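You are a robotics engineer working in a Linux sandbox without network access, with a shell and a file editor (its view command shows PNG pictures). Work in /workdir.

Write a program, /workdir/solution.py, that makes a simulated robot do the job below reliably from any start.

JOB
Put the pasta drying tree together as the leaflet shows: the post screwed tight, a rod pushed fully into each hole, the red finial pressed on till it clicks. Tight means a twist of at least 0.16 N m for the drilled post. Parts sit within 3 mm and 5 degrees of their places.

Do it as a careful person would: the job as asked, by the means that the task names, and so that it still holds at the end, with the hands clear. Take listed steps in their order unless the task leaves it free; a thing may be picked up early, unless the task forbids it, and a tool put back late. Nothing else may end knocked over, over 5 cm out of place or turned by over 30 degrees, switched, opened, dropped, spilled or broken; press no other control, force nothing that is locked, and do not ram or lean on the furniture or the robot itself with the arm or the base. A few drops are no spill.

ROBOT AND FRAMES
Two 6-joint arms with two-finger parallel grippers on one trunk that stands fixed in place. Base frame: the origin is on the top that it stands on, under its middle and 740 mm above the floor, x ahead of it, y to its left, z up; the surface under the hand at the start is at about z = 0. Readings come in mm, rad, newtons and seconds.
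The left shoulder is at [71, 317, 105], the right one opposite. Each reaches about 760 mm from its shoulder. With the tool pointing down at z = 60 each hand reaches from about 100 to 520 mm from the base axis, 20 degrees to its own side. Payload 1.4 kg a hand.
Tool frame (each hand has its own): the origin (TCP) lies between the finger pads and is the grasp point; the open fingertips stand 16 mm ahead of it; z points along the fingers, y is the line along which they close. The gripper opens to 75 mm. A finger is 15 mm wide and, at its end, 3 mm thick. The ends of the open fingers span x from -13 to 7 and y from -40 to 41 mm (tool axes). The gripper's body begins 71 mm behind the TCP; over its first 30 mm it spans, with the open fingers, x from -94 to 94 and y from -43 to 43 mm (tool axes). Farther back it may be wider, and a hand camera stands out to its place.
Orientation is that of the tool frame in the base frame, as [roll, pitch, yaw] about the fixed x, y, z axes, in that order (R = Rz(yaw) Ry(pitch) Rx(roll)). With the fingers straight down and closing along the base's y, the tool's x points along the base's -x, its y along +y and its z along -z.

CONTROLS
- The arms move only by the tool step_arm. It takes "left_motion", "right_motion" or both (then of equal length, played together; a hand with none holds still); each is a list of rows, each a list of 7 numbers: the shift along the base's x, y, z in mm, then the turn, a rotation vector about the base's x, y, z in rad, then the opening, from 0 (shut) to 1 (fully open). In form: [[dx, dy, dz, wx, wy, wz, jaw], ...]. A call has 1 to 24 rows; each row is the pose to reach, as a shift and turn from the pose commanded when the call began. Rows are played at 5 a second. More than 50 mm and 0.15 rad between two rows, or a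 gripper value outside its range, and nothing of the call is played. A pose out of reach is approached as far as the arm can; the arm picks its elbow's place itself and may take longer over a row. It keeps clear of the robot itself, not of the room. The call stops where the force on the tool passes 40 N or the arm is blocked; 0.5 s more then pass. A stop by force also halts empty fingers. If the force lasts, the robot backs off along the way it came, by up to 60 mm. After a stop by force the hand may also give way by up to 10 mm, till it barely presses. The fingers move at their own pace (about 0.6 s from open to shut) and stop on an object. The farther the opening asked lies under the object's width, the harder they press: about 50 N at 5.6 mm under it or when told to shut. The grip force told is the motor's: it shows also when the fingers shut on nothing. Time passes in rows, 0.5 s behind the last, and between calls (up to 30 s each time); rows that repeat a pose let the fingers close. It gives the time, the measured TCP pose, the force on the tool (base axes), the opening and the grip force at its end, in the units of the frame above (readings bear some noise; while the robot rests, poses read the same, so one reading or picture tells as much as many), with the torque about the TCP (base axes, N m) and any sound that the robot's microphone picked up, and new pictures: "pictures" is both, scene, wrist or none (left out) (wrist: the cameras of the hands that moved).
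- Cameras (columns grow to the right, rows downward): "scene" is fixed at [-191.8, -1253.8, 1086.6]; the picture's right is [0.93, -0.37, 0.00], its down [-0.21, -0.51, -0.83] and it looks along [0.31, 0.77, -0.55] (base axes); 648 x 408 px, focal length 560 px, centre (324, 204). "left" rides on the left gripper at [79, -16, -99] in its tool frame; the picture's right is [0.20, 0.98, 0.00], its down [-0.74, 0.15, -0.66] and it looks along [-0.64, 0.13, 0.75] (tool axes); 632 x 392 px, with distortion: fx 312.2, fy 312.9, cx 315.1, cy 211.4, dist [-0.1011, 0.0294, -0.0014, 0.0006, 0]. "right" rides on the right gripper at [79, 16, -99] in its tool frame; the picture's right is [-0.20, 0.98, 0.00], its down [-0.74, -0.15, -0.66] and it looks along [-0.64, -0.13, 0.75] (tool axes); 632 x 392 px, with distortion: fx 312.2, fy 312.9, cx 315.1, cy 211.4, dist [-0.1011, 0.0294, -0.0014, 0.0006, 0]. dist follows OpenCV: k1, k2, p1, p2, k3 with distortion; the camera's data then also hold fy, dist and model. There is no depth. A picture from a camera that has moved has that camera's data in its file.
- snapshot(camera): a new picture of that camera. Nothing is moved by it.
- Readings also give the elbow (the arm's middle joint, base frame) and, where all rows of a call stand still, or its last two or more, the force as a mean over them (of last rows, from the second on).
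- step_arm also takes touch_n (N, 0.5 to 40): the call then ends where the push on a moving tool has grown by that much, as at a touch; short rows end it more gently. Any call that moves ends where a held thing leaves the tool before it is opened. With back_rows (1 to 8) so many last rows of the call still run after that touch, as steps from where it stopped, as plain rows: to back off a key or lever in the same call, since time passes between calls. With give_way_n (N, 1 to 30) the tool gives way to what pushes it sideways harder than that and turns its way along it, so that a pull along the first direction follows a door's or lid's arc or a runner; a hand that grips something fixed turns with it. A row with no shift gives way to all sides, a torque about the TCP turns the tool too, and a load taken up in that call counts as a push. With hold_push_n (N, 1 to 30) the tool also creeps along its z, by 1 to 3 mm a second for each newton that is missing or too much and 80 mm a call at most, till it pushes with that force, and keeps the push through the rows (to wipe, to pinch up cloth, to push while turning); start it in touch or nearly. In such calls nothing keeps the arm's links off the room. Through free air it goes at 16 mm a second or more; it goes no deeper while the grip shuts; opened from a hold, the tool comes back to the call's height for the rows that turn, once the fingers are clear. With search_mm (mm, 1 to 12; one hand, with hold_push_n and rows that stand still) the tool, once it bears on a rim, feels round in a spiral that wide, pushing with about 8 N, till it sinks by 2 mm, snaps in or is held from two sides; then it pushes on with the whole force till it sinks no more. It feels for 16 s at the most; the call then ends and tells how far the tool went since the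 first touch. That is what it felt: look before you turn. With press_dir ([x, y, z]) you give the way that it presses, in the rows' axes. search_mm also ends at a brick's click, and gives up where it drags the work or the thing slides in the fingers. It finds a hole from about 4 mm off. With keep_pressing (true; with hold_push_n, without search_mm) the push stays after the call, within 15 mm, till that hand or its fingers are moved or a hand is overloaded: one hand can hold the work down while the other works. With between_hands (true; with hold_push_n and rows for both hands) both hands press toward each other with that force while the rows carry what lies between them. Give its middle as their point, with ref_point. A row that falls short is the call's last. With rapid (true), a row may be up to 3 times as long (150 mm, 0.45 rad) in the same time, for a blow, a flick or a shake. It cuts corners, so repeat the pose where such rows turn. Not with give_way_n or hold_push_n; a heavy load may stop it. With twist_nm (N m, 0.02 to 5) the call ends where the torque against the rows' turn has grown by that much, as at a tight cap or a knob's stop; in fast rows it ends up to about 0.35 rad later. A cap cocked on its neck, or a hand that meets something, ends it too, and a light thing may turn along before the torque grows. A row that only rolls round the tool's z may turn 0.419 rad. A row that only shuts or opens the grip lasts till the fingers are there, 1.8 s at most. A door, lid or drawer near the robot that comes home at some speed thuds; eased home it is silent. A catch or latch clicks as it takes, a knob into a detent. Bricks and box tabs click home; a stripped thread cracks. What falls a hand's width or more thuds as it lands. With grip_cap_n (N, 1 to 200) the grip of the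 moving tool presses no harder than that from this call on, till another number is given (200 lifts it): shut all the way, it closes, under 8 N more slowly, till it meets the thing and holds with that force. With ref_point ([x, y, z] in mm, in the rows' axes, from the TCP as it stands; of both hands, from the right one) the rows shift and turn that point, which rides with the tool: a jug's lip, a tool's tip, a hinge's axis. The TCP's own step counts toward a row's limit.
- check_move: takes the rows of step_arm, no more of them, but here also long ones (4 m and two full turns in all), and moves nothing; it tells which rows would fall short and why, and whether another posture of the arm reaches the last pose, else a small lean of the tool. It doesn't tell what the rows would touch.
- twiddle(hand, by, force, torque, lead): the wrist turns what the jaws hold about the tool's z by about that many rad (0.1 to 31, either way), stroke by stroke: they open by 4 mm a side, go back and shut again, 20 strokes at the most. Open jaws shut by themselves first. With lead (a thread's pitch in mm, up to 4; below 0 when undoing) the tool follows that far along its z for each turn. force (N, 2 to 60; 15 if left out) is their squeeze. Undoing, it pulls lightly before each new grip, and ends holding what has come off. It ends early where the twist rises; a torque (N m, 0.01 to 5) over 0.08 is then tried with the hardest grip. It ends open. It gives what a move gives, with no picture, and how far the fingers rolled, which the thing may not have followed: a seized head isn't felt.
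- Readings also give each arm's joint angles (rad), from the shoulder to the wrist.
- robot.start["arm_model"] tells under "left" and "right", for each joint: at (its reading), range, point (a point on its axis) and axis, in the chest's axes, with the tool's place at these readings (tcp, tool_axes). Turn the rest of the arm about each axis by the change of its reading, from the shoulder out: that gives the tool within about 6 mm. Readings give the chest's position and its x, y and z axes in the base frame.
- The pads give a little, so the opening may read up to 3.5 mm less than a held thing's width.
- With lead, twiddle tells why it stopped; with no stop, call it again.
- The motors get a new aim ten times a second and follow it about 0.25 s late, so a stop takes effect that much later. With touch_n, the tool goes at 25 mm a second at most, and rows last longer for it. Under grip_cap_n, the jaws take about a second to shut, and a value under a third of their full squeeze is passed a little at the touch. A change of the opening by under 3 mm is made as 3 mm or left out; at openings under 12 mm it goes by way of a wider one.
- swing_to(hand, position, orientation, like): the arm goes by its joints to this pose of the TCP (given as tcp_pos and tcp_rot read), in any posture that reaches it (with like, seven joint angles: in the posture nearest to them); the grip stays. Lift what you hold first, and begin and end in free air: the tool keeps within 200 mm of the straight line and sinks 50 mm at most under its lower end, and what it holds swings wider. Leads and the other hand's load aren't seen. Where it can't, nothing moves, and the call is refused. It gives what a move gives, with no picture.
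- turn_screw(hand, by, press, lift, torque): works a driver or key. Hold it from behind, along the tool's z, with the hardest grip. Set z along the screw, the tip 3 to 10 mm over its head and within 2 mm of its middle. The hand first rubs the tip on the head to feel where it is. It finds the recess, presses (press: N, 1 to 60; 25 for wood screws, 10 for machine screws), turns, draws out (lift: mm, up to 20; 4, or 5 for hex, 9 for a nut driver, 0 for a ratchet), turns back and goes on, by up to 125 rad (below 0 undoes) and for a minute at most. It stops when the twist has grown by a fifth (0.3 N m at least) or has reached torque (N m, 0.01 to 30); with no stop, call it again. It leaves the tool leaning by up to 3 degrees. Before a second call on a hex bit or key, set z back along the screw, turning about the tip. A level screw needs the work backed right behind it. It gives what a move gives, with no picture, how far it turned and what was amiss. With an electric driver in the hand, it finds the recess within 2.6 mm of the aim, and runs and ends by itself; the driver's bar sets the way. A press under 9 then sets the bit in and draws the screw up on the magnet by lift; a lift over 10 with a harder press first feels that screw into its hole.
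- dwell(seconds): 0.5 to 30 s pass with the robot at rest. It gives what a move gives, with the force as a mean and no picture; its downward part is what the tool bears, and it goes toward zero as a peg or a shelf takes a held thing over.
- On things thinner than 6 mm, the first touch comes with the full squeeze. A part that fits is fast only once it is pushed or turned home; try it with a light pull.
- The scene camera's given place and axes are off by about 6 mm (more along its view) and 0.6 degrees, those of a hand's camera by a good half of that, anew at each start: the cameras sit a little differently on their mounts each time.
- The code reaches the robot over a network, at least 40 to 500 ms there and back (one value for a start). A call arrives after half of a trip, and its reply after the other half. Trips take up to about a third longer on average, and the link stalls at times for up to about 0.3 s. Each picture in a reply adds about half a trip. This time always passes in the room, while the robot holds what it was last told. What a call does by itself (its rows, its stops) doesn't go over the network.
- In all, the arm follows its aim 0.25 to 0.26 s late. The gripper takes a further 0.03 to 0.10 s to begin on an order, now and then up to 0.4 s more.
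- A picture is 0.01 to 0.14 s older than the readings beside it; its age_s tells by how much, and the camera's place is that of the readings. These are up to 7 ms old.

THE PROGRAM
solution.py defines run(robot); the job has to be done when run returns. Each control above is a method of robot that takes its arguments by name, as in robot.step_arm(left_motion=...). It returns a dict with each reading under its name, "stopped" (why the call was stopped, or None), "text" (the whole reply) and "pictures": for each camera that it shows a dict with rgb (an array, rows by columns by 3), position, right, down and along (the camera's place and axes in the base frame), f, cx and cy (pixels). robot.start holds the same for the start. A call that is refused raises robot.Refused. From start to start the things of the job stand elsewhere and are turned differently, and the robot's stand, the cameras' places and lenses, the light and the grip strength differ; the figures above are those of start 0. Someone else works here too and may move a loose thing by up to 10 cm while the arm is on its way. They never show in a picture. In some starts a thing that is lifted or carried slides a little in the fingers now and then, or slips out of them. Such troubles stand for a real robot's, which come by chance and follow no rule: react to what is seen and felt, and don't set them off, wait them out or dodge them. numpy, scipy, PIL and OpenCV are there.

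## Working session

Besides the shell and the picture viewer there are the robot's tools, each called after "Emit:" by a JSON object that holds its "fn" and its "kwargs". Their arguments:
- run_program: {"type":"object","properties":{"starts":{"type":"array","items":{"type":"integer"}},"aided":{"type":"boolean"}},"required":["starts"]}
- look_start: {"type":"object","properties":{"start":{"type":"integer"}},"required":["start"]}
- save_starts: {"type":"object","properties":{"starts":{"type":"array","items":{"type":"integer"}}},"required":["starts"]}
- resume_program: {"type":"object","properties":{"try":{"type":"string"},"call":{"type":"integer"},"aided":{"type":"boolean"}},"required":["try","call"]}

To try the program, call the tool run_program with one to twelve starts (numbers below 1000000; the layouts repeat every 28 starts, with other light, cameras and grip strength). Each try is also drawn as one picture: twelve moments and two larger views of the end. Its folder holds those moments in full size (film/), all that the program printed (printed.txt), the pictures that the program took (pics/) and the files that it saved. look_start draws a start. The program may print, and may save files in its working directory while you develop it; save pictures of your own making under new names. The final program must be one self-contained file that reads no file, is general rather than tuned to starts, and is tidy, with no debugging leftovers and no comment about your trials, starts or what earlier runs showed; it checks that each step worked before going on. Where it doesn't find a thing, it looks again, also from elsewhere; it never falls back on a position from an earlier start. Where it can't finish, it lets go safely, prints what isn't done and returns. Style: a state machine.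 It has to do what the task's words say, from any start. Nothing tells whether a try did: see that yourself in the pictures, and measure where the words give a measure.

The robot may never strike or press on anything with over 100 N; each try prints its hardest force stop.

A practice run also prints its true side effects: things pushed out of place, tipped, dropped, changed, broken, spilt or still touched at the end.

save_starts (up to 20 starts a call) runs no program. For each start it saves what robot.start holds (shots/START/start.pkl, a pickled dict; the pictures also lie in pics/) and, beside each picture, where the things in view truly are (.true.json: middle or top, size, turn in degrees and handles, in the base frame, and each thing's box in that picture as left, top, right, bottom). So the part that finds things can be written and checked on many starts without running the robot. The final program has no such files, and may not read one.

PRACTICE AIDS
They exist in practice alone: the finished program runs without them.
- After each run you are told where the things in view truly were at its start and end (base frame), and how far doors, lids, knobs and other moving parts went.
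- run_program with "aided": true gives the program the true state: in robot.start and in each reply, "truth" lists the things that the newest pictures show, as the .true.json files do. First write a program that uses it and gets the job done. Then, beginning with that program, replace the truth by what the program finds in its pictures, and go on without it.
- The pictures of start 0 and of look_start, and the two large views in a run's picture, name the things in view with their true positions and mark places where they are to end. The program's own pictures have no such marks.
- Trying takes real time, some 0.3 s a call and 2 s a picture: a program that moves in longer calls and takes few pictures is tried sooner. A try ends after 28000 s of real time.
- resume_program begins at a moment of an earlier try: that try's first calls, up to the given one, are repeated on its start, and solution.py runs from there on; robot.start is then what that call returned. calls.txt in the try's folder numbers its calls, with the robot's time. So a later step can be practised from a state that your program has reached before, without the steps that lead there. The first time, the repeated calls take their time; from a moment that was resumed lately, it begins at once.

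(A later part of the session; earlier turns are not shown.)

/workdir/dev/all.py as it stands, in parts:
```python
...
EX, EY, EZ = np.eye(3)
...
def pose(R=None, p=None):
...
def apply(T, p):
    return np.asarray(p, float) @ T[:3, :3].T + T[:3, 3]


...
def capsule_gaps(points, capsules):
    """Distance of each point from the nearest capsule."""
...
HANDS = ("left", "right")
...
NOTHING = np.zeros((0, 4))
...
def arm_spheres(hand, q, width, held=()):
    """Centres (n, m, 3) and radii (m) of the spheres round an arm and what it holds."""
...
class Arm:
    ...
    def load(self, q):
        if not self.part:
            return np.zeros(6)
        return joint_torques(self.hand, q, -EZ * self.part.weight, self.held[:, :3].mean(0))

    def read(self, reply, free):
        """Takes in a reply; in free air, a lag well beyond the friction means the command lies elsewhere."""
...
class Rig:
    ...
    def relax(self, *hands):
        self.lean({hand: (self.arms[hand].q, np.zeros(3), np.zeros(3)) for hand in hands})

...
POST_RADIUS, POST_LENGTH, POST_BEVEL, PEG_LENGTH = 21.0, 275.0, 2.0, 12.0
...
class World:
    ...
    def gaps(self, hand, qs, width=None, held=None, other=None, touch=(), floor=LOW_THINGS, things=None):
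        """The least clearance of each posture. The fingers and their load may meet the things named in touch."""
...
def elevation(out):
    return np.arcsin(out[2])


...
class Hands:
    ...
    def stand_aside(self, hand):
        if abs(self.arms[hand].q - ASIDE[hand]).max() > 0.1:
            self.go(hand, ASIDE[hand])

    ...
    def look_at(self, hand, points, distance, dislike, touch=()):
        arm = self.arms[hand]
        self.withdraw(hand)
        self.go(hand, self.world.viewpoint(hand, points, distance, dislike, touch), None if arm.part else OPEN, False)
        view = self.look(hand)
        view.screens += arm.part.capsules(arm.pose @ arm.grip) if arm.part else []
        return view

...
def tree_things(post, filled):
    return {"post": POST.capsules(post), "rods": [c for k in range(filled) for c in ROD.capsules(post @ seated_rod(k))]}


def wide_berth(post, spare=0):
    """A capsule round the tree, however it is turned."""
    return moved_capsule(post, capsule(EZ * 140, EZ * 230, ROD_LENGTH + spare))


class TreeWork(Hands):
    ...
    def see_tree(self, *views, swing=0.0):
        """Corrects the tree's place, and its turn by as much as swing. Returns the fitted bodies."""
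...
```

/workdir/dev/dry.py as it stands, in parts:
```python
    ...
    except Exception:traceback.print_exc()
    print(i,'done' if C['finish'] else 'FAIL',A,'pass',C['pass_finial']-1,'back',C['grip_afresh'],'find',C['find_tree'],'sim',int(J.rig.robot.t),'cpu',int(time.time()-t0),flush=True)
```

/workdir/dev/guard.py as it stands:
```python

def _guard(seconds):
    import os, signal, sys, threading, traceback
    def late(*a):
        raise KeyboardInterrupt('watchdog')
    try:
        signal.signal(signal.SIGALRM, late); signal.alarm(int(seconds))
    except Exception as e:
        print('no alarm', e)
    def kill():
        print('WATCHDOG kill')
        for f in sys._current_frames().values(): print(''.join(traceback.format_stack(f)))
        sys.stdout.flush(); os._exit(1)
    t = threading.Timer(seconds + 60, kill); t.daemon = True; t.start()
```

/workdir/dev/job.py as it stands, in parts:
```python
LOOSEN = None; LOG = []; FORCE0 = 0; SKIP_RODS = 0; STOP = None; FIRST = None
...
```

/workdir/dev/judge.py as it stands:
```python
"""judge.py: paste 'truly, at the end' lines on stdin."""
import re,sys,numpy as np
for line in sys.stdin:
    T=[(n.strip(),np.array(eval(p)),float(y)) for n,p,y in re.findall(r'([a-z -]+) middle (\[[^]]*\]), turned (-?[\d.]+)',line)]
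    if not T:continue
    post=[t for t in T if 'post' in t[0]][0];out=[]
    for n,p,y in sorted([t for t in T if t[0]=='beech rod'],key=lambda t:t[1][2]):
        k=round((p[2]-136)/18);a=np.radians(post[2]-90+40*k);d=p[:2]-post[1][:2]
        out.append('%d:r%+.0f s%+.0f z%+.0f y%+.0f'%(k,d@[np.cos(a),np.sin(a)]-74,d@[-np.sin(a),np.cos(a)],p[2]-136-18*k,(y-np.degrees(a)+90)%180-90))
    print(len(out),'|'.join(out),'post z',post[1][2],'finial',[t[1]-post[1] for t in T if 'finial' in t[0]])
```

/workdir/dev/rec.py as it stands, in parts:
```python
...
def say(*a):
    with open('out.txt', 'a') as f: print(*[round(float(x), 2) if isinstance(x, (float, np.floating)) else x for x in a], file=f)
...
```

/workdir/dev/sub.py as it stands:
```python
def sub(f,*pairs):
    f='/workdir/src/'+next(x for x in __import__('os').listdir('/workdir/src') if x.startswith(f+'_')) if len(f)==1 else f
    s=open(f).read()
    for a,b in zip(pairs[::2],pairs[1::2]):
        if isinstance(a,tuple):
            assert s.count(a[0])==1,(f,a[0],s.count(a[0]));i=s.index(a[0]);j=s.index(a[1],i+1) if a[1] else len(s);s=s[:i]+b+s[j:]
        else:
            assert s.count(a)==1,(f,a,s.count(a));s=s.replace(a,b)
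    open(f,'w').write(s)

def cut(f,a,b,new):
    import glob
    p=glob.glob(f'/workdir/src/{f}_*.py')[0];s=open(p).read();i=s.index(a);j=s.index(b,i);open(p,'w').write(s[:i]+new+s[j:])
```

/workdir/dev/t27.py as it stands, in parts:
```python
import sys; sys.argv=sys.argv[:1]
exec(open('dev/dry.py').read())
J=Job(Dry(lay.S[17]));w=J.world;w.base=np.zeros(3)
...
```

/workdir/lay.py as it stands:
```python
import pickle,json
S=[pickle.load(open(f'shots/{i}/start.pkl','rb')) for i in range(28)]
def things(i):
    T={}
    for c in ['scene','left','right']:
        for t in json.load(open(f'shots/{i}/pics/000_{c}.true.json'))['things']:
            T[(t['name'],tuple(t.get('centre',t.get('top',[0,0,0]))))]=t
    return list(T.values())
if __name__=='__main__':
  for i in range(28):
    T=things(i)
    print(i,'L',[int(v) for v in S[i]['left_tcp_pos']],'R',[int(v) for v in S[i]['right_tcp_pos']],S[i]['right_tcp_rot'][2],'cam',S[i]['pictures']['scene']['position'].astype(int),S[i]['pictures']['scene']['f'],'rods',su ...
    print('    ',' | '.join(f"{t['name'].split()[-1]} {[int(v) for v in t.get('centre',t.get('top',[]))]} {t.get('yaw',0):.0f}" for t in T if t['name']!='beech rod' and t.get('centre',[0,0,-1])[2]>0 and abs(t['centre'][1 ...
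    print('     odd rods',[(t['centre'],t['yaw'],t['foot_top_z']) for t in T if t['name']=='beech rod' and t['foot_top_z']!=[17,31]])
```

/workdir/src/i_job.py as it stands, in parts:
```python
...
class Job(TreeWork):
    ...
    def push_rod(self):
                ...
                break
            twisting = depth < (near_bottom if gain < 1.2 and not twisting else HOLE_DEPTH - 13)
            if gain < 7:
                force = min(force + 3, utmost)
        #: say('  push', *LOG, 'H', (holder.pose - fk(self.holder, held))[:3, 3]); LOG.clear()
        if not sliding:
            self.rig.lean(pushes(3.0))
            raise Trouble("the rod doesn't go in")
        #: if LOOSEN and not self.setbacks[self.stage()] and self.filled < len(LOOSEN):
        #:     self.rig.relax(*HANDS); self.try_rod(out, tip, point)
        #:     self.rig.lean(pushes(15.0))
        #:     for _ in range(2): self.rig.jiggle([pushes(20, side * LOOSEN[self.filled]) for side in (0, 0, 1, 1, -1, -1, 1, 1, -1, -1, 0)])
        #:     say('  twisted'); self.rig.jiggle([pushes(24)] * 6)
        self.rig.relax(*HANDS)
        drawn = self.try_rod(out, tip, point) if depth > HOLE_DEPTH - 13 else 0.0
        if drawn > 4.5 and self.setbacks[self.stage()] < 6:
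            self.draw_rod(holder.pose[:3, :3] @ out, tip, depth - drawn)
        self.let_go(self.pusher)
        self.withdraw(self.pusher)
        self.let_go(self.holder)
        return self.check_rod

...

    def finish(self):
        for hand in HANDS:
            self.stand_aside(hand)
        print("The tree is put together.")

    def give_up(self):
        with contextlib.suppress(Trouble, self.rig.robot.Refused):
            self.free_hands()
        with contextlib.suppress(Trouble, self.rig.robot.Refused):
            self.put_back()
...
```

Emit:
{"fn": "run_program", "kwargs": {"starts": [135,50,13], "aided": true}}

```text
start 135: the program ran to its end; ended at 802 s after 338 calls; force stops 0; side effects: pt post is still touched; pt arm is still touched; picture: runs/049_start135/film.png
truly, at the start (base frame, mm): pasta tree foot middle [316.0, 214.0, 20.0], turned -115.0 degrees; beech rod middle [352.0, 426.0, 24.0], turned 8.0 degrees; beech rod middle [345.0, 470.0, 24.0], turned 8.0 degrees; beech rod middle [339.0, 515.0, 24.0], turned 8.0 degrees; beech rod middle [332.0, 559.0, 24.0], turned 8.0 degrees; beech rod middle [326.0, 604.0, 24.0], turned 8.0 degrees; beech rod middle [385.0, -71.0, 14.0], turned -3.0 degrees; beech rod middle [326.0, -135.0, 24.0], turned 2.0 degrees; beech rod middle [327.0, -180.0, 24.0], turned 2.0 degrees; beech rod middle [328.0, -225.0, 24.0], turned 2.0 degrees; drilled post middle [366.0, -23.0, 35.0], turned -88.0 degrees; red finial middle [284.0, 363.0, 18.0], turned -91.0 degrees; right rod board middle [365.0, -118.0, 18.0], turned -88.0 degrees; yellow t-shirt middle [598.0, 199.0, 32.0], its own corners (two of the hem, then the upper outer ends) [[519.0, 195.0, 1.0], [591.0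, 203.0, 1.0], [647.0, 101.0, 1.0], [543.0, 276.0, 1.0]], the middle of its top edge [682.0, 177.0, 5.0], 21% lying open; left rod board middle [377.0, 530.0, 12.0], turned -82.0 degrees; pasta tree leaflet middle [675.0, -151.0, 133.0], turned -92.0 degrees
truly, at the end (base frame, mm): pasta tree foot middle [325.0, 177.0, 21.0], turned -123.0 degrees; beech rod middle [277.0, 119.0, 137.0], turned 50.0 degrees; beech rod middle [324.0, 102.0, 154.0], turned 90.0 degrees; beech rod middle [338.0, 517.0, 24.0], turned 8.0 degrees; beech rod middle [332.0, 562.0, 24.0], turned 8.0 degrees; beech rod middle [326.0, 606.0, 24.0], turned 8.0 degrees; beech rod middle [385.0, -71.0, 14.0], turned -3.0 degrees; beech rod middle [326.0, -135.0, 24.0], turned 2.0 degrees; beech rod middle [327.0, -180.0, 24.0], turned 2.0 degrees; drilled post middle [325.0, 176.0, 168.0], turned -41.0 degrees; red finial middle [284.0, 363.0, 18.0], turned -91.0 degrees; right rod board middle [365.0, -118.0, 18.0], turned -88.0 degrees; yellow t-shirt middle [598.0, 199.0, 32.0], its own corners (two of the hem, then the upper outer ends) [[519.0, 195.0, 1.0], [591.0, 203.0, 1.0], [647.0, 101.0, 1.0], [543.0, 276.0, 1.0]], the middle of its top edge [682.0, 177.0, 5.0], 21% lying open; left rod board middle [377.0, 532.0, 12.0], turned -82.0 degrees; pasta tree leaflet middle [675.0, -151.0, 133.0], turned -92.0 degrees
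Trouble at 696 s with 1 rods in: row 1 steps farther than a row can; nothing moved.

start 50: the program ran to its end; ended at 746 s after 362 calls; force stops 0; side effects: none; picture: runs/049_start50/film.png
truly, at the start (base frame, mm): pasta tree foot middle [336.0, -71.0, 20.0], turned -97.0 degrees; beech rod middle [366.0, 218.0, 24.0], turned 3.0 degrees; beech rod middle [364.0, 263.0, 24.0], turned 3.0 degrees; beech rod middle [362.0, 308.0, 24.0], turned 3.0 degrees; beech rod middle [359.0, 353.0, 24.0], turned 3.0 degrees; beech rod middle [492.0, 405.0, 14.0], turned 79.0 degrees; beech rod middle [333.0, -293.0, 24.0], turned -1.0 degrees; beech rod middle [332.0, -338.0, 24.0], turned -1.0 degrees; beech rod middle [332.0, -383.0, 24.0], turned -1.0 degrees; beech rod middle [331.0, -428.0, 24.0], turned -1.0 degrees; drilled post middle [377.0, -228.0, 35.0], turned -91.0 degrees; red finial middle [519.0, 287.0, 26.0], turned -174.0 degrees; left rod board middle [401.0, 320.0, 12.0], turned -87.0 degrees; right rod board middle [372.0, -323.0, 18.0], turned -91.0 degrees; pasta tree leaflet middle [677.0, -378.0, 133.0], turned -89.0 degrees; t-shirt leaflet middle [279.0, -395.0, -123.0], turned -90.0 degrees
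truly, at the end (base frame, mm): pasta tree foot middle [330.0, -101.0, 20.0], turned 102.0 degrees; beech rod middle [366.0, 218.0, 24.0], turned 3.0 degrees; beech rod middle [364.0, 263.0, 24.0], turned 3.0 degrees; beech rod middle [362.0, 308.0, 24.0], turned 3.0 degrees; beech rod middle [359.0, 353.0, 24.0], turned 3.0 degrees; beech rod middle [492.0, 405.0, 14.0], turned 79.0 degrees; beech rod middle [373.0, -40.0, 136.0], turned -125.0 degrees; beech rod middle [324.0, -27.0, 154.0], turned -85.0 degrees; beech rod middle [332.0, -384.0, 24.0], turned -1.0 degrees; beech rod middle [331.0, -429.0, 24.0], turned -1.0 degrees; drilled post middle [330.0, -101.0, 168.0], turned 145.0 degrees; red finial middle [519.0, 287.0, 26.0], turned -174.0 degrees; right rod board middle [372.0, -324.0, 18.0], turned -91.0 degrees; yellow t-shirt middle [598.0, -1.0, 32.0], its own corners (two of the hem, then the upper outer ends) [[519.0, -5.0, 1.0], [591.0, 3.0, 1.0], [647.0, -99.0, 1.0], [543.0, 76.0, 1.0]], the middle of its top edge [682.0, -23.0, 5.0], 21% lying open; left rod board middle [401.0, 320.0, 12.0], turned -87.0 degrees; t-shirt leaflet middle [279.0, -395.0, -123.0], turned -90.0 degrees
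Trouble at 706 s with 1 rods in: row 5 steps farther than a row can; nothing moved.

start 13: the program ran to its end; ended at 732 s after 380 calls; force stops 0; side effects: pt post is still touched; pt arm is still touched; picture: runs/049_start13/film.png
truly, at the start (base frame, mm): pasta tree foot middle [325.0, -129.0, 20.0], turned 3.0 degrees; beech rod middle [382.0, 140.0, 24.0], turned 15.0 degrees; beech rod middle [370.0, 184.0, 24.0], turned 15.0 degrees; beech rod middle [359.0, 227.0, 24.0], turned 15.0 degrees; beech rod middle [347.0, 271.0, 24.0], turned 15.0 degrees; beech rod middle [336.0, 314.0, 24.0], turned 15.0 degrees; beech rod middle [350.0, -396.0, 24.0], turned 0.0 degrees; beech rod middle [350.0, -441.0, 24.0], turned 0.0 degrees; beech rod middle [350.0, -486.0, 24.0], turned 0.0 degrees; beech rod middle [350.0, -531.0, 24.0], turned 0.0 degrees; drilled post middle [393.0, -329.0, 35.0], turned -90.0 degrees; red finial middle [517.0, 270.0, 26.0], turned -105.0 degrees; left rod board middle [395.0, 247.0, 12.0], turned -75.0 degrees; right rod board middle [390.0, -425.0, 18.0], turned -90.0 degrees; yellow t-shirt middle [598.0, -101.0, 32.0], its own corners (two of the hem, then the upper outer ends) [[519.0, -105.0, 1.0], [591.0, -97.0, 1.0], [647.0, -199.0, 1.0], [543.0, -24.0, 1.0]], the middle of its top edge [682.0, -123.0, 5.0], 21% lying open; pasta tree leaflet middle [694.0, -464.0, 133.0], turned -90.0 degrees
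truly, at the end (base frame, mm): pasta tree foot middle [322.0, -122.0, 20.0], turned -163.0 degrees; beech rod middle [382.0, 140.0, 24.0], turned 15.0 degrees; beech rod middle [370.0, 184.0, 24.0], turned 15.0 degrees; beech rod middle [359.0, 227.0, 24.0], turned 15.0 degrees; beech rod middle [347.0, 271.0, 24.0], turned 15.0 degrees; beech rod middle [336.0, 314.0, 24.0], turned 15.0 degrees; beech rod middle [363.0, -60.0, 136.0], turned -124.0 degrees; beech rod middle [315.0, -48.0, 154.0], turned 95.0 degrees; beech rod middle [350.0, -485.0, 24.0], turned 0.0 degrees; beech rod middle [350.0, -530.0, 24.0], turned 0.0 degrees; drilled post middle [322.0, -122.0, 168.0], turned 147.0 degrees; red finial middle [517.0, 270.0, 26.0], turned -105.0 degrees; left rod board middle [395.0, 247.0, 12.0], turned -75.0 degrees; yellow t-shirt middle [598.0, -101.0, 32.0], its own corners (two of the hem, then the upper outer ends) [[519.0, -105.0, 1.0], [591.0, -97.0, 1.0], [647.0, -199.0, 1.0], [543.0, -24.0, 1.0]], the middle of its top edge [682.0, -123.0, 5.0], 21% lying open; right rod board middle [390.0, -425.0, 18.0], turned -90.0 degrees
Trouble at 729 s with 1 rods in: row 5 steps farther than a row can; nothing moved.
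```

```bash
cd /workdir; for r in runs/049*; do echo == $r; grep -h -E "  push |TROUBLE|  rod |pull|relaxed|twisted|EXC" $r/out.txt | cut -c1-190; done
```

```text
== runs/049_start13
  push 8:9[1.3] 11:18 11:25 11=27 14=32 17=32 20=32 H [-0.4  1.4  0.6]
  pull 260 drawn -0.2 force -5.3 at 28.7
  relaxed -0.2
  twisted
  pull 267 drawn -0.9 force -5.8 at 27.8
  relaxed -0.8
  rod 275 0 needed 14.0 of 28.72 proud [0.4 1.4] 0.4 [(np.float64(0.2), 0.0)]
  push 8:5 11:10 14:18 14:26 14=29 17=32 20=32 23=32 H [-2.   2.4  0.1]
  pull 376 drawn -1.3 force -6.6 at 28.1
  relaxed -0.8
  TROUBLE 378 row 5 steps farther than a row can; nothing moved [('push_rod', 2544), ('jiggle', 710), ('play', 653), ('f', 2874), ('call', 68), ('_answer', 54)]
EXC 378 KeyboardInterrupt('watchdog') [('experiment', 2963), ('step', 2778), ('recover', 2816), ('free_hands', 2787), ('relax', 714), ('lean', 706), ('play', 653), ('f', 2874), ('call', 68),
== runs/049_start135
  push 8:6 11:10 14:15 17:22 20=24 23=30 26=34 29=34 32=34 H [-2.1 -0.3  0.8]
  pull 267 drawn -0.1 force -6.1 at 29.4
  relaxed 1.0
  twisted
  pull 274 drawn -0.3 force -7.3 at 30.0
  relaxed 1.3
  rod 282 0 needed 26.0 of 29.74 proud [0.  3.8 0.7] 0.4 [(np.float64(0.0), 1.0)]
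  TROUBLE 299 row 1 steps farther than a row can; nothing moved [('pass_rod', 2427), ('pass_over', 2407), ('hand_over', 1807), ('go', 1647), ('follow', 676), ('play', 653), ('f', 2874), ('ca
EXC 336 KeyboardInterrupt('watchdog') [('experiment', 2963), ('step', 2778), ('push_rod', 2512), ('jiggle', 710), ('play', 653), ('f', 2874), ('call', 68), ('_answer', 48), ('nap', 27), ('la
== runs/049_start50
  push 8:7 11:12 14:20 14=22 17=24 20=29 23=31 26=32 29=31 H [ 2.5 -0.4  0.4]
  pull 280 drawn 1.2 force -4.9 at 28.2
  relaxed -0.9
  twisted
  pull 287 drawn 1.6 force -4.6 at 29.6
  relaxed 0.9
  rod 293 0 needed 23.0 of 28.72 proud [0.5 0.7] 0.9 [(np.float64(-0.8), 1.0)]
  push 8:8 11:15 11:23 11=25 14=30 17=31 20=31 23=31 H [0.8 1.1 1. ]
  pull 344 drawn 0.8 force -4.5 at 28.2
  relaxed -0.4
  TROUBLE 346 row 5 steps farther than a row can; nothing moved [('push_rod', 2544), ('jiggle', 710), ('play', 653), ('f', 2874), ('call', 68), ('_answer', 54)]
  rod 361 1 needed 17.0 of 28.72 proud [0.9 0.3] 0.9 [(np.float64(0.2), 0.0)]
```

```bash
cd /workdir && cat src/f_world.py | sed -n 1,168p; python3 - <<'E'
exec(open('/workdir/dev/off.py').read())
L=pickle.load(open('/workdir/runs/049_start135/log.pkl','rb'))
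for i in range(294,303):
    n,A,r=L[i];print(i,n,{k:(len(v),np.round(v[0],3).tolist()) for k,v in A.items() if 'motion' in k}, [np.round(r[h+'_joint angles'],2).tolist() for h in HANDS if h+'_joint angles' in r], r.get('stopped'))
E
grep -n -B3 -A3 "TROUBLE" runs/049_start135/out.txt | cut -c1-260
```

```text
# ------------------------------------------------------------- planning moves

LOW_THINGS = 45.0
JOINT_COST = np.array([2.0, 2, 1.5, 1.3, 1.3, 1.2])


def clutter_spheres(points, heights, shots):
    """Spheres round the clusters of spots that stand higher than the parts on the table, except where an arm has been."""
    points = points[(heights > LOW_THINGS + 25) & (norm(points[:, :2], axis=1) < 1000)]
    for hand, motors, _, _ in shots:
        centres, radii = arm_spheres(hand, motors, OPEN)
        points = points[(cdist(points, centres[0]) - radii).min(1) > 20]
    points = points[(cdist(points, points) < 35).sum(1) > 2]
    kept = points[np.unique(np.round(points / 35), axis=0, return_index=True)[1]]
    return np.c_[kept, np.full(len(kept), 28.0)]


class World:
    """The table and what stands on it, for keeping the arms clear of them and of each other."""

    def __init__(self, rig):
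        self.rig, self.arms = rig, rig.arms
        self.up, self.base = EZ, np.zeros(3)
        self.things = {}
        self.clutter = NOTHING
        self.random = np.random.default_rng(0)

    def height(self, points):
        return (points - self.base) @ self.up

    def body(self, hand, q, width, held):
        """An arm as spheres that the other one keeps off, its links by a wider berth than its tool."""
        centres, radii = arm_spheres(hand, q, width, held)
        return np.c_[centres[0], radii + 10 * (np.arange(len(radii)) < FOREARM_MIDDLE)]

    def gaps(self, hand, qs, width=None, held=None, other=None, touch=(), floor=LOW_THINGS, things=None):
        """The least clearance of each posture. The fingers and their load may meet the things named in touch."""
        arm = self.arms[hand]
        centres, radii = arm_spheres(hand, qs, arm.width if width is None else width, arm.held if held is None else held)
        gaps = self.height(centres) - floor
        if "table" in touch:
            gaps[:, FIRST_FINGER_BALL:] = 1e3
        for name, capsules in (self.things if things is None else things).items():
            part = slice(FIRST_FINGER_BALL if name in touch else None)
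            gaps[:, part] = np.minimum(gaps[:, part], capsule_gaps(centres[:, part], capsules))
        gaps = np.minimum(gaps, capsule_gaps(centres, FIXTURES[:2]))
        tool = centres[:, FIRST_TOOL_BALL:]
        own = norm(tool[:, :, None] - centres[:, None, :FOREARM_MIDDLE], axis=-1) - radii[:FOREARM_MIDDLE]
        gaps[:, FIRST_TOOL_BALL:] = np.min([gaps[:, FIRST_TOOL_BALL:], capsule_gaps(tool, FIXTURES[2:]), own.min(-1)], 0)
        mate = self.arms[OTHER[hand]]
        balls = np.vstack([self.clutter, self.body(mate.hand, mate.q, mate.width, mate.held) if other is None else other])
        if len(balls):
            gaps = np.minimum(gaps, (cdist(centres.reshape(-1, 3), balls[:, :3]) - balls[:, 3]).min(1).reshape(gaps.shape))
        return (gaps - radii).min(1)

    def route(self, hand, goal, attempts, margin=18.0, **allow):
        """A path of joint angles that keeps clear, or None. If need be, random branches grow from both ends till they meet."""
        ends = np.array([self.arms[hand].q, goal])
        tight = np.minimum(self.gaps(hand, ends, **allow) - 3, margin)
        if tight[1] < -6:
            return None

        def dense(a, b):
            return np.linspace(a, b, int(abs((b - a) * JOINT_COST).max() / 0.07) + 2)[1:]

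        def free(qs):
            away = abs((qs[:, None] - ends) * JOINT_COST).max(2)
            wrist = chain(hand, qs * [0, 1, 1, 1, 1, 1])[0][:, 4, 0] - ARM_BASE[hand][0]
            return (wrist > 55) & (self.gaps(hand, qs, **allow) > np.minimum((tight + 20 * away).min(1), margin))

        def nearest(branches, q):
            return branches[norm((np.array([branch[-1] for branch in branches]) - q) * JOINT_COST, axis=1).argmin()]

        def shortened(stops):
            qs, path = np.vstack([dense(a, b) for a, b in zip(stops, stops[1:])]), stops[:1]
            while len(qs):
                far = next((i for i in range(len(qs) - 1, 0, -3) if free(dense(path[-1], qs[i])).all()), 0)
                path, qs = path + list(dense(path[-1], qs[far])), qs[far + 1:]
            return np.array(path[1:])

        seeds = np.vstack([ends, np.c_[ends[:, :1], [HOME[1:]] * 2], ends - [0, 0.35, 0.3, 0, 0, 0]])
        sides, tip = [[[q]] for q in ends], goal
        for attempt in range(attempts):
            if tip is not None and free(dense(*(nearest(side, tip)[-1] for side in sides))).all():
                return shortened(nearest(sides[0], tip) + nearest(sides[1], tip)[::-1])
            target = self.random.normal(self.random.dirichlet(np.full(6, 0.3)) @ seeds,
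                                        self.random.uniform(0, 0.2 + attempt ** 0.5 / 30))
            target = np.clip(target, Q_LOW + [0.2, 0.3, 0.6, 0.15, 0.3, 0.15], Q_HIGH - [0.2, 0.3, 0.15, 0.15, 0.3, 0.15])
            branch = nearest(sides[attempt % 2], target)
            qs = dense(branch[-1], target)
            count = np.r_[free(qs), False].argmin()
            tip = qs[count * 3 // 4] if count > 1 else None
            if tip is not None:
                sides[attempt % 2].append(branch + [tip])
        return None

    def within(self, hand, T, q, spare):
        """Whether postures keep something to spare to every limit."""
        wrist = (T @ WRIST)[..., :2] - ARM_BASE[hand][:2]
        return (abs(q[..., 4]) < 1.41 - spare) & (q[..., 2] > 2 * spare - 1.1) & (norm(wrist, axis=-1) > 70) & \
            (slack(q) > spare) & (slack(q - self.arms[hand].model.offset) > spare)

    def reach(self, hand, T, spare=0.06, like=None):
        """Joint angles for a tool pose; None if it is out of reach."""
        q = ik(hand, T)
        return q if q is not None and self.within(hand, T, q, spare) and (like is None or abs(q - like).max() < 0.5) else None

    def straight(self, hand, A, B, about=(0, 0, 0), spare=0.02):
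        """Joint angles that carry a point of the tool straight from pose A to pose B; None if out of reach."""
        turn, a, b = rotvec(B[:3, :3] @ A[:3, :3].T), apply(A, about), apply(B, about)
        path = []
        for t in np.linspace(0, 1, int(max(norm(b - a) / 12, norm(turn) / 0.06)) + 2)[1:]:
            q = self.reach(hand, shifted(turned(A, rot(t * turn), a), t * (b - a)), spare, path[-1] if path else None)
            if q is None:
                return None
            path.append(q)

    def approach(self, hand, T, back, margin=5.0, spare=0.08, **allow):
        """Joint angles from a step back, given in tool axes, up to a pose; None unless they are in reach and clear."""
        path = []
        for t in (0, 1, 0.5):
            path.append(self.reach(hand, T @ pose(p=t * back), spare))
            if path[-1] is None:
                return None
        path = np.roll(path, -1, 0)
        return path if self.gaps(hand, path, **allow).min() > margin else None

    def strength(self, hand, q, way, point):
        """How hard a point of the tool can push this way, before the command lies too far off or out of range."""
        give = joint_torques(hand, q, way, point) / STIFFNESS
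        shift, turn = np.split(jacobian(hand, q) @ give, 2)
        behind = shift - 80 * np.cross(turn, fk(hand, q)[:3, 2])
        offset = self.arms[hand].model.offset
        room = np.where(give > 0, COMMAND_HIGH - q + np.minimum(offset, 0), q - COMMAND_LOW - np.maximum(offset, 0)) - 0.02
        return min(55 / norm(behind), 80 / norm(shift), (room / np.maximum(abs(give), 1e-9)).min())

    def screens(self, hand):
        """What may stand between a hand's camera and the work: the other arm."""
        arm = self.arms[OTHER[hand]]
        centres, radii = arm_spheres(arm.hand, arm.q, arm.width)
        return list(np.c_[centres[0], centres[0], radii])

    def viewpoint(self, hand, points, distance, dislike, touch=()):
        """A clear posture from which the camera sees the points; dislike rates the direction from them to it."""
        arm, count = self.arms[hand], 40000
        cameras = random_turns(self.random, count)
        out = -unit(np.einsum("nij,nj->ni", cameras[:, :3, :3], self.random.normal([0, -0.2, 1], [0.12, 0.08, 0], (count, 3))))
        far = 0.9 + self.random.exponential(0.3, count)
        cameras[:, :3, 3] = np.mean(points, 0) + out * distance * far[:, None]
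        tools = cameras @ inv(arm.model.mount)
        qs = ik_all(hand, tools)
        cameras, out, far, qs = (a[self.within(hand, tools, qs, 0.1)] for a in (cameras, out, far, qs))
        seen = (points - cameras[:, None, :3, 3]) @ cameras[:, :3, :3]
        x, y = abs(seen[..., 0] / seen[..., 2]), seen[..., 1] / seen[..., 2]
        cut_off, behind_fingers = (x > 0.85) | (abs(y + 0.24) > 0.39), (x > 0.17) & (y > -0.2)
        cost = np.maximum(8 * cut_off, 3 * behind_fingers).mean(-1)
        cost += np.array([dislike(o) for o in out]) + 2 * far + 0.25 * abs((qs - arm.q) * JOINT_COST).max(1)
        screens = self.screens(hand) + [c for name, capsules in self.things.items() if name not in touch for c in capsules]
        best, least = None, np.inf
        for i in np.argsort(cost):
            if cost[i] < least:
                total = cost[i] + 5 * hidden(cameras[i, :3, 3], points, screens).mean()
                if total < least and self.gaps(hand, qs[i], arm.width if arm.part else OPEN) > 22:
                    best, least = qs[i], total
        return best
294 step_arm {'left_motion': (16, [7.918, 11.48, 15.186, 0.01, 0.001, 0.05, 0.453])} [[-0.5, 0.4, 0.0, 1.45, 1.3, 1.53, -0.45], [-0.68, -0.45, 0.0, 1.7, 1.1, 1.59, -0.04]] None
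295 snapshot {} [] None
296 step_arm {'left_motion': (8, [-1.194, -0.547, -5.222, -0.002, 0.0, 0.0, 0.453])} [[-0.51, 0.44, 0.0, 1.64, 1.09, 1.54, -0.45], [-0.68, -0.45, 0.0, 1.7, 1.1, 1.59, -0.04]] None
297 step_arm {'left_motion': (3, [-0.0, 0.0, 0.0, 0.0, 0.0, -0.0, 0.0])} [[-0.51, 0.44, 0.0, 1.64, 1.09, 1.54, -0.45], [-0.68, -0.45, 0.0, 1.7, 1.1, 1.59, -0.04]] None
298 step_arm {'left_motion': (5, [1.17, 0.521, 9.656, 0.004, -0.011, -0.006, 0.0])} [[-0.5, 0.39, 0.0, 1.44, 1.32, 1.53, -0.45], [-0.68, -0.45, 0.0, 1.7, 1.1, 1.59, -0.04]] None
299 step_arm {'left_motion': (15, [12.665, -8.092, 12.216, 0.012, -0.065, 0.001, 0.0])} [[0.2, -0.3, 0.0, 1.09, 1.01, 1.25, 0.57], [-0.68, -0.45, 0.0, 1.7, 1.1, 1.59, -0.04]] None
300 step_arm {'left_motion': (10, [-0.047, 1.661, -2.907, 0.015, 0.014, -0.006, 0.0])} [[0.2, -0.3, 0.0, 1.12, 1.0, 1.24, 0.59], [-0.68, -0.45, 0.0, 1.7, 1.1, 1.59, -0.04]] None
301 step_arm {'right_motion': (10, [0.266, 1.579, 2.294, 0.009, 0.006, -0.01, 1.0])} [[0.2, -0.3, 0.0, 1.12, 1.0, 1.24, 0.59], [-0.68, -0.46, 0.0, 1.71, 1.09, 1.58, -0.04]] None
302 step_arm {'left_motion': (12, [4.826, 14.896, -12.347, 0.038, 0.02, 0.049, 0.0])} [[-0.74, -0.46, 0.0, 1.73, 1.16, 1.53, -0.09], [-0.68, -0.46, 0.0, 1.71, 1.09, 1.58, -0.04]] None
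34-   fit 292 best_turned post 0.69/58 [-0.4  0.4  2.7] foot 0.00/0 [-1.1  0.2  2.7]
35-> turn_tree 293 t679 r1220
36-> fetch_rod 298 t690 r1234
37:  TROUBLE 299 row 1 steps farther than a row can; nothing moved [('pass_rod', 2427), ('pass_over', 2407), ('hand_over', 1807), ('go', 1647), ('follow', 676), ('play', 653), ('f', 2874), ('call', 68), ('_answer', 54)]
38-> pass_rod 299 t696 r1245
39-> recover 301 t702 r1254
40-> find_tree 306 t714 r1281
```

```bash
cd /workdir && cat > /tmp/e.py <<'E'
exec(open('dev/sub.py').read())
sub('i', """    def finish(self):
        for hand in HANDS:
            self.stand_aside(hand)
""", """    def finish(self):
        \"\"\"Takes the hands well away and makes sure from there that the tree still stands.\"\"\"
        for hand in HANDS:
            self.stand_aside(hand)
        self.world.things["rods"] = [wide_berth(self.post, 90)]
        self.see_tree(self.look_at(self.pusher, apply(self.post, [EZ * 0, EZ * POST_LENGTH]), 420,
                                   lambda o: 2 * abs(elevation(o) - 0.6), list(self.world.things)))
        #: say('  end', self.arms[self.pusher].pose[:3, 3], self.post[:3, 3], self.world.gaps(self.pusher, self.arms[self.pusher].q, floor=0, other=NOTHING))
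""", "drawn > 4.5", "drawn > 3.5")
cut('i', "        #: if LOOSEN", "        self.rig.relax(*HANDS)\n        drawn", "")
s=open('dev/dry.py').read()
if 'ENDGAP' not in s:
    s=s.replace("    print(i,'done'","    print('ENDGAP',[int(J.world.gaps(h,J.arms[h].q,floor=-500,other=NOTHING,things=tree_things(J.post,9))[0]) for h in (J.pusher,J.holder)],J.arms[J.pusher].pose[:3,3].round(),J.post[:2,3].round(),int(min((capsule_gaps(arm_spheres(J.pusher,J.arms[J.pusher].q,75)[0],sum(tree_things(J.post,9).values(),[]))-arm_spheres(J.pusher,J.arms[J.pusher].q,75)[1])[0])))\n    print(i,'done'")
    open('dev/dry.py','w').write(s)
E
python3 /tmp/e.py; time ./dry 43 33 40 36 38 51
```

```text
1 The tree is put together.
1 ENDGAP [95, 94] [229. -92. 345.] [364. 171.] 133
1 33 done [] pass 0 back 0 find 3 sim 487 cpu 18
1    ! grip_afresh 9 the grip is of no use []
1 The tree is put together.
1 ENDGAP [78, 94] [ 179. -101.  327.] [325. 170.] 135
1 43 done [] pass 0 back 1 find 2 sim 502 cpu 22
1 The tree is put together.
1 ENDGAP [55, 94] [156. 142. 331.] [ 324. -111.] 198
1 36 done [] pass 0 back 0 find 2 sim 436 cpu 15
2    ! grip_afresh 9 the grip is of no use []
1 The tree is put together.
1 ENDGAP [94, 91] [157. -93. 360.] [325. 170.] 151
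1 40 done [] pass 3 back 2 find 2 sim 565 cpu 33
1 The tree is put together.
1 ENDGAP [73, 94] [240. -87. 394.] [325. 170.] 137
1 51 done [] pass 1 back 0 find 2 sim 465 cpu 19
4    ! grip_afresh 9 the grip is of no use []
1 Not done: the finial isn't pressed on.
1 ENDGAP [95, 94] [ 249. -459.  263.] [368. 171.] 343
1 38 FAIL [] pass 3 back 4 find 3 sim 653 cpu 38
real	1m19.251s
user	2m25.288s
sys	0m1.903s
```

```bash
cd /workdir && python3 build.py final && python3 dev/names.py solution.py -u; cp solution.py bak/final_0355.py; rm -rf bak/src_0355; cp -r src bak/src_0355; diff bak/final_0145.py solution.py
```

```text
unused globals ['run']
unused attrs []
unused methods []
unknown self attrs []
2140c2140
< THREAD_TURN, FREE_DEPTH, SLACK_FORCE, PATIENCE, MOST_STEPS = 1100 * DEG, 4.0, 1.0, 9, 400
---
> THREAD_TURN, FREE_DEPTH, SLACK_FORCE, LIGHT_PULL, PATIENCE, MOST_STEPS = 1100 * DEG, 4.0, 1.0, 7.0, 9, 400
2511,2512c2511
<                 self.slide(self.pusher, shifted(pusher.pose, (depth + 20) * way), 0.2)
<                 raise Trouble("the rod has no hold in its hole")
---
>                 self.draw_rod(way, tip, depth)
2528a2528,2530
>         drawn = self.try_rod(out, tip, point) if depth > HOLE_DEPTH - 13 else 0.0
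>         if drawn > 3.5 and self.setbacks[self.stage()] < 6:
>             self.draw_rod(holder.pose[:3, :3] @ out, tip, depth - drawn)
2533a2536,2553
>     def try_rod(self, out, tip, point):
>         """How far a light pull draws the rod out. The way out and the hole are given in the holder's axes, the tip in the pusher's."""
>         pusher, holder = self.arms[self.pusher], self.arms[self.holder]
>         before, pull = apply(inv(holder.pose) @ pusher.pose, tip), holder.pose[:3, :3] @ out * LIGHT_PULL
>         self.rig.lean({self.pusher: (pusher.q, pull, tip), self.holder: (holder.q, -pull * HOLDER_SHARE, point)})
>         drawn = (apply(inv(holder.pose) @ pusher.pose, tip) - before) @ out
>         self.rig.relax(*HANDS)
>         return drawn
> 
>     def draw_rod(self, way, tip, depth):
>         """Draws a rod that has no hold right out of its hole, so that it can be set in afresh."""
>         arm, self.proud = self.arms[self.pusher], None
>         along = way @ arm.pose[:3, :3]
>         arm.carry(ROD, ROD.centred(pose(frame_along(along), tip + along * ROD_LENGTH / 2)))
>         arm.grasp = Grasp(0, None, 25 * along, ROD_JAW)
>         self.slide(self.pusher, shifted(arm.pose, (depth + 20) * way), 0.2)
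>         raise Trouble("the rod has no hold in its hole")
> 
2775a2796
>         """Takes the hands well away and makes sure from there that the tree still stands."""
2777a2799,2801
>         self.world.things["rods"] = [wide_berth(self.post, 90)]
>         self.see_tree(self.look_at(self.pusher, apply(self.post, [EZ * 0, EZ * POST_LENGTH]), 420,
>                                    lambda o: 2 * abs(elevation(o) - 0.6), list(self.world.things)))
```

Emit:
{"fn": "run_program", "kwargs": {"starts": [139,140,141], "aided": false}}

```text
start 139: the program ran to its end; ended at 2596 s after 988 calls; force stops 0; side effects: none; picture: runs/050_start139/film.png
truly, at the start (base frame, mm): pasta tree foot middle [332.0, -91.0, 20.0], turned 83.0 degrees; beech rod middle [317.0, 151.0, 24.0], turned 0.0 degrees; beech rod middle [317.0, 196.0, 24.0], turned 0.0 degrees; beech rod middle [270.0, 359.0, 14.0], turned 179.0 degrees; beech rod middle [316.0, 286.0, 24.0], turned 0.0 degrees; beech rod middle [316.0, 331.0, 24.0], turned 0.0 degrees; beech rod middle [259.0, -344.0, 24.0], turned -2.0 degrees; beech rod middle [257.0, -389.0, 24.0], turned -2.0 degrees; beech rod middle [256.0, -434.0, 24.0], turned -2.0 degrees; beech rod middle [254.0, -479.0, 24.0], turned -2.0 degrees; drilled post middle [305.0, -279.0, 35.0], turned -92.0 degrees; red finial middle [470.0, 157.0, 26.0], turned 18.0 degrees; left rod board middle [356.0, 250.0, 12.0], turned -90.0 degrees; right rod board middle [298.0, -375.0, 18.0], turned -92.0 degrees; pasta tree leaflet middle [600.0, -399.0, 133.0], turned -87.0 degrees; yellow t-shirt middle [548.0, -51.0, 32.0], its own corners (two of the hem, then the upper outer ends) [[469.0, -55.0, 1.0], [541.0,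 -47.0, 1.0], [597.0, -149.0, 1.0], [493.0, 26.0, 1.0]], the middle of its top edge [632.0, -73.0, 5.0], 21% lying open
truly, at the end (base frame, mm): pasta tree foot middle [320.0, -66.0, 20.0], turned -14.0 degrees; beech rod middle [336.0, -138.0, 208.0], turned -78.0 degrees; beech rod middle [331.0, 8.0, 280.0], turned -99.0 degrees; beech rod middle [394.0, -63.0, 244.0], turned 2.0 degrees; beech rod middle [375.0, -16.0, 262.0], turned 42.0 degrees; beech rod middle [280.0, -4.0, 136.0], turned -57.0 degrees; beech rod middle [250.0, -43.0, 154.0], turned -18.0 degrees; beech rod middle [253.0, -97.0, 172.0], turned 25.0 degrees; beech rod middle [286.0, -131.0, 190.0], turned 63.0 degrees; drilled post middle [320.0, -66.0, 168.0], turned -147.0 degrees; red finial middle [320.0, -66.0, 317.0], turned 5.0 degrees; right rod board middle [298.0, -375.0, 18.0], turned -92.0 degrees; pasta tree leaflet middle [600.0, -399.0, 133.0], turned -87.0 degrees; t-shirt leaflet middle [229.0, -445.0, -123.0], turned -90.0 degrees
Trouble at 1786 s with 8 rods in: the left hand missed the rod.
Trouble at 1971 s with 8 rods in: the right hand missed the rod.
Trouble at 2049 s with 8 rods in: the rod isn't where it was.
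The tree is put together.

start 140: the program ran to its end; ended at 2000 s after 810 calls; force stops 0; side effects: none; picture: runs/050_start140/film.png
truly, at the start (base frame, mm): pasta tree foot middle [354.0, 248.0, 20.0], turned -102.0 degrees; beech rod middle [370.0, 426.0, 24.0], turned 6.0 degrees; beech rod middle [366.0, 470.0, 24.0], turned 6.0 degrees; beech rod middle [295.0, 508.0, 24.0], turned -178.0 degrees; beech rod middle [357.0, 560.0, 24.0], turned 6.0 degrees; beech rod middle [353.0, 605.0, 24.0], turned 6.0 degrees; beech rod middle [309.0, -93.0, 24.0], turned -3.0 degrees; beech rod middle [307.0, -138.0, 24.0], turned -3.0 degrees; beech rod middle [305.0, -183.0, 24.0], turned -3.0 degrees; beech rod middle [303.0, -227.0, 24.0], turned -3.0 degrees; drilled post middle [356.0, -28.0, 35.0], turned -93.0 degrees; red finial middle [514.0, 600.0, 26.0], turned -131.0 degrees; right rod board middle [348.0, -124.0, 18.0], turned -93.0 degrees; left rod board middle [400.0, 528.0, 12.0], turned -84.0 degrees; pasta tree leaflet middle [650.0, -154.0, 133.0], turned -89.0 degrees; juicing auger middle [490.0, -315.0, -157.0], turned -90.0 degrees
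truly, at the end (base frame, mm): pasta tree foot middle [349.0, 177.0, 20.0], turned -10.0 degrees; beech rod middle [373.0, 107.0, 136.0], turned 109.0 degrees; beech rod middle [398.0, 232.0, 190.0], turned 48.0 degrees; beech rod middle [321.0, 108.0, 280.0], turned 68.0 degrees; beech rod middle [412.0, 138.0, 154.0], turned 149.0 degrees; beech rod middle [351.0, 251.0, 208.0], turned -91.0 degrees; beech rod middle [422.0, 191.0, 172.0], turned -169.0 degrees; beech rod middle [303.0, 235.0, 226.0], turned 128.0 degrees; beech rod middle [276.0, 192.0, 244.0], turned 168.0 degrees; beech rod middle [283.0, 142.0, 262.0], turned -152.0 degrees; drilled post middle [349.0, 177.0, 168.0], turned 19.0 degrees; red finial middle [349.0, 177.0, 317.0], turned -152.0 degrees; left rod board middle [401.0, 529.0, 12.0], turned -84.0 degrees; right rod board middle [348.0, -121.0, 18.0], turned -93.0 degrees
The tree is put together.

start 141: the program ran to its end; ended at 1919 s after 862 calls; force stops 0; side effects: none; picture: runs/050_start141/film.png
truly, at the start (base frame, mm): pasta tree foot middle [341.0, 202.0, 20.0], turned -113.0 degrees; beech rod middle [384.0, 428.0, 24.0], turned -9.0 degrees; beech rod middle [391.0, 473.0, 24.0], turned -9.0 degrees; beech rod middle [397.0, 517.0, 24.0], turned -9.0 degrees; beech rod middle [404.0, 562.0, 24.0], turned -9.0 degrees; beech rod middle [411.0, 606.0, 24.0], turned -9.0 degrees; beech rod middle [350.0, -96.0, 24.0], turned 0.0 degrees; beech rod middle [350.0, -141.0, 24.0], turned 0.0 degrees; beech rod middle [350.0, -186.0, 24.0], turned 0.0 degrees; beech rod middle [350.0, -231.0, 24.0], turned 0.0 degrees; drilled post middle [393.0, -29.0, 35.0], turned -90.0 degrees;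 red finial middle [577.0, 451.0, 26.0], turned -4.0 degrees; right rod board middle [390.0, -125.0, 18.0], turned -90.0 degrees; left rod board middle [438.0, 520.0, 12.0], turned -99.0 degrees; pasta tree leaflet middle [675.0, -166.0, 133.0], turned -91.0 degrees
truly, at the end (base frame, mm): pasta tree foot middle [345.0, 181.0, 20.0], turned 16.0 degrees; beech rod middle [379.0, 116.0, 136.0], turned 118.0 degrees; beech rod middle [413.0, 151.0, 154.0], turned 156.0 degrees; beech rod middle [415.0, 206.0, 172.0], turned -160.0 degrees; beech rod middle [385.0, 243.0, 190.0], turned -123.0 degrees; beech rod middle [336.0, 255.0, 208.0], turned -83.0 degrees; beech rod middle [290.0, 231.0, 226.0], turned 137.0 degrees; beech rod middle [271.0, 184.0, 244.0], turned 178.0 degrees; beech rod middle [285.0, 137.0, 262.0], turned -144.0 degrees; beech rod middle [330.0, 108.0, 281.0], turned -101.0 degrees; drilled post middle [345.0, 181.0, 168.0], turned 28.0 degrees; red finial middle [345.0, 181.0, 317.0], turned 142.0 degrees; left rod board middle [438.0, 520.0, 12.0], turned -99.0 degrees; right rod board middle [390.0, -126.0, 18.0], turned -90.0 degrees
Trouble at 718 s with 1 rods in: the rod stands out.
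The tree is put together.
```

```bash
cd /workdir && python3 dev/judge.py <<'E'
truly, at the end (base frame, mm): pasta tree foot middle [320.0, -66.0, 20.0], turned -14.0 degrees; beech rod middle [336.0, -138.0, 208.0], turned -78.0 degrees; beech rod middle [331.0, 8.0, 280.0], turned -99.0 degrees; beech rod middle [394.0, -63.0, 244.0], turned 2.0 degrees; beech rod middle [375.0, -16.0, 262.0], turned 42.0 degrees; beech rod middle [280.0, -4.0, 136.0], turned -57.0 degrees; beech rod middle [250.0, -43.0, 154.0], turned -18.0 degrees; beech rod middle [253.0, -97.0, 172.0], turned 25.0 degrees; beech rod middle [286.0, -131.0, 190.0], turned 63.0 degrees; drilled post middle [320.0, -66.0, 168.0], turned -147.0 degrees; red finial middle [320.0, -66.0, 317.0], turned 5.0 degrees
truly, at the end (base frame, mm): pasta tree foot middle [349.0, 177.0, 20.0], turned -10.0 degrees; beech rod middle [373.0, 107.0, 136.0], turned 109.0 degrees; beech rod middle [398.0, 232.0, 190.0], turned 48.0 degrees; beech rod middle [321.0, 108.0, 280.0], turned 68.0 degrees; beech rod middle [412.0, 138.0, 154.0], turned 149.0 degrees; beech rod middle [351.0, 251.0, 208.0], turned -91.0 degrees; beech rod middle [422.0, 191.0, 172.0], turned -169.0 degrees; beech rod middle [303.0, 235.0, 226.0], turned 128.0 degrees; beech rod middle [276.0, 192.0, 244.0], turned 168.0 degrees; beech rod middle [283.0, 142.0, 262.0], turned -152.0 degrees; drilled post middle [349.0, 177.0, 168.0], turned 19.0 degrees; red finial middle [349.0, 177.0, 317.0], turned -152.0 degrees
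truly, at the end (base frame, mm): pasta tree foot middle [345.0, 181.0, 20.0], turned 16.0 degrees; beech rod middle [379.0, 116.0, 136.0], turned 118.0 degrees; beech rod middle [413.0, 151.0, 154.0], turned 156.0 degrees; beech rod middle [415.0, 206.0, 172.0], turned -160.0 degrees; beech rod middle [385.0, 243.0, 190.0], turned -123.0 degrees; beech rod middle [336.0, 255.0, 208.0], turned -83.0 degrees; beech rod middle [290.0, 231.0, 226.0], turned 137.0 degrees; beech rod middle [271.0, 184.0, 244.0], turned 178.0 degrees; beech rod middle [285.0, 137.0, 262.0], turned -144.0 degrees; beech rod middle [330.0, 108.0, 281.0], turned -101.0 degrees; drilled post middle [345.0, 181.0, 168.0], turned 28.0 degrees; red finial middle [345.0, 181.0, 317.0], turned 142.0 degrees
E
python3 - <<'E'
import glob,os,cv2,numpy as np
ims=[]
for r in ('050_start139','050_start140','050_start141','048_start136','048_start138','047_start133'):
    F=sorted(glob.glob(f'/workdir/runs/{r}/pics/*.png'),key=lambda f:int(os.path.basename(f).split('_')[0]))
    print(r,F[-1],sorted(os.listdir(f'/workdir/runs/{r}/film'))[-3:])
    if r.startswith('050'):
        im=cv2.resize(cv2.imread(F[-1]),None,fx=1.25,fy=1.25);cv2.putText(im,r,(5,20),0,.7,(0,255,0),2);ims.append(im)
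ims.append(0*ims[0]);cv2.imwrite('/tmp/a.png',np.vstack([np.hstack(ims[:2]),np.hstack(ims[2:])]))
E
```

```text
8 0:r-0 s-0 z+0 y+0|1:r-0 s-2 z+0 y-1|2:r-0 s+2 z+0 y+2|3:r-1 s-1 z+0 y+0|4:r-0 s-1 z+0 y-1|6:r+0 s-1 z+0 y-1|7:r+0 s-1 z+0 y-1|8:r+1 s-2 z+0 y-2 post z 168.0 finial [array([  0.,   0., 149.])]
9 0:r-0 s-0 z+0 y+0|1:r+0 s-1 z+0 y+0|2:r+0 s+2 z+0 y+2|3:r-0 s-1 z+0 y-1|4:r+0 s-1 z+0 y+0|5:r+0 s-1 z+0 y-1|6:r+1 s-1 z+0 y-1|7:r+1 s-1 z+0 y-1|8:r+0 s-1 z+0 y-1 post z 168.0 finial [array([  0.,   0., 149.])]
9 0:r-1 s-0 z+0 y+0|1:r+0 s-2 z+0 y-2|2:r+0 s+2 z+0 y+2|3:r-0 s-1 z+0 y-1|4:r+1 s-1 z+0 y-1|5:r+0 s-0 z+0 y-1|6:r+0 s-0 z+0 y+0|7:r+0 s-2 z+0 y-2|8:r+1 s+1 z+1 y+1 post z 168.0 finial [array([  0.,   0., 149.])]
050_start139 /workdir/runs/050_start139/pics/1059_left.png ['09_1716s.png', '10_2135s.png', '11_2596s.png']
050_start140 /workdir/runs/050_start140/pics/875_right.png ['09_1340s.png', '10_1653s.png', '11_2000s.png']
050_start141 /workdir/runs/050_start141/pics/927_right.png ['09_1324s.png', '10_1638s.png', '11_1919s.png']
048_start136 /workdir/runs/048_start136/pics/876_right.png ['09_1386s.png', '10_1710s.png', '11_2029s.png']
048_start138 /workdir/runs/048_start138/pics/1118_right.png ['09_1659s.png', '10_2159s.png', '11_2526s.png']
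047_start133 /workdir/runs/047_start133/pics/843_right.png ['09_1304s.png', '10_1524s.png', '11_1822s.png']
```

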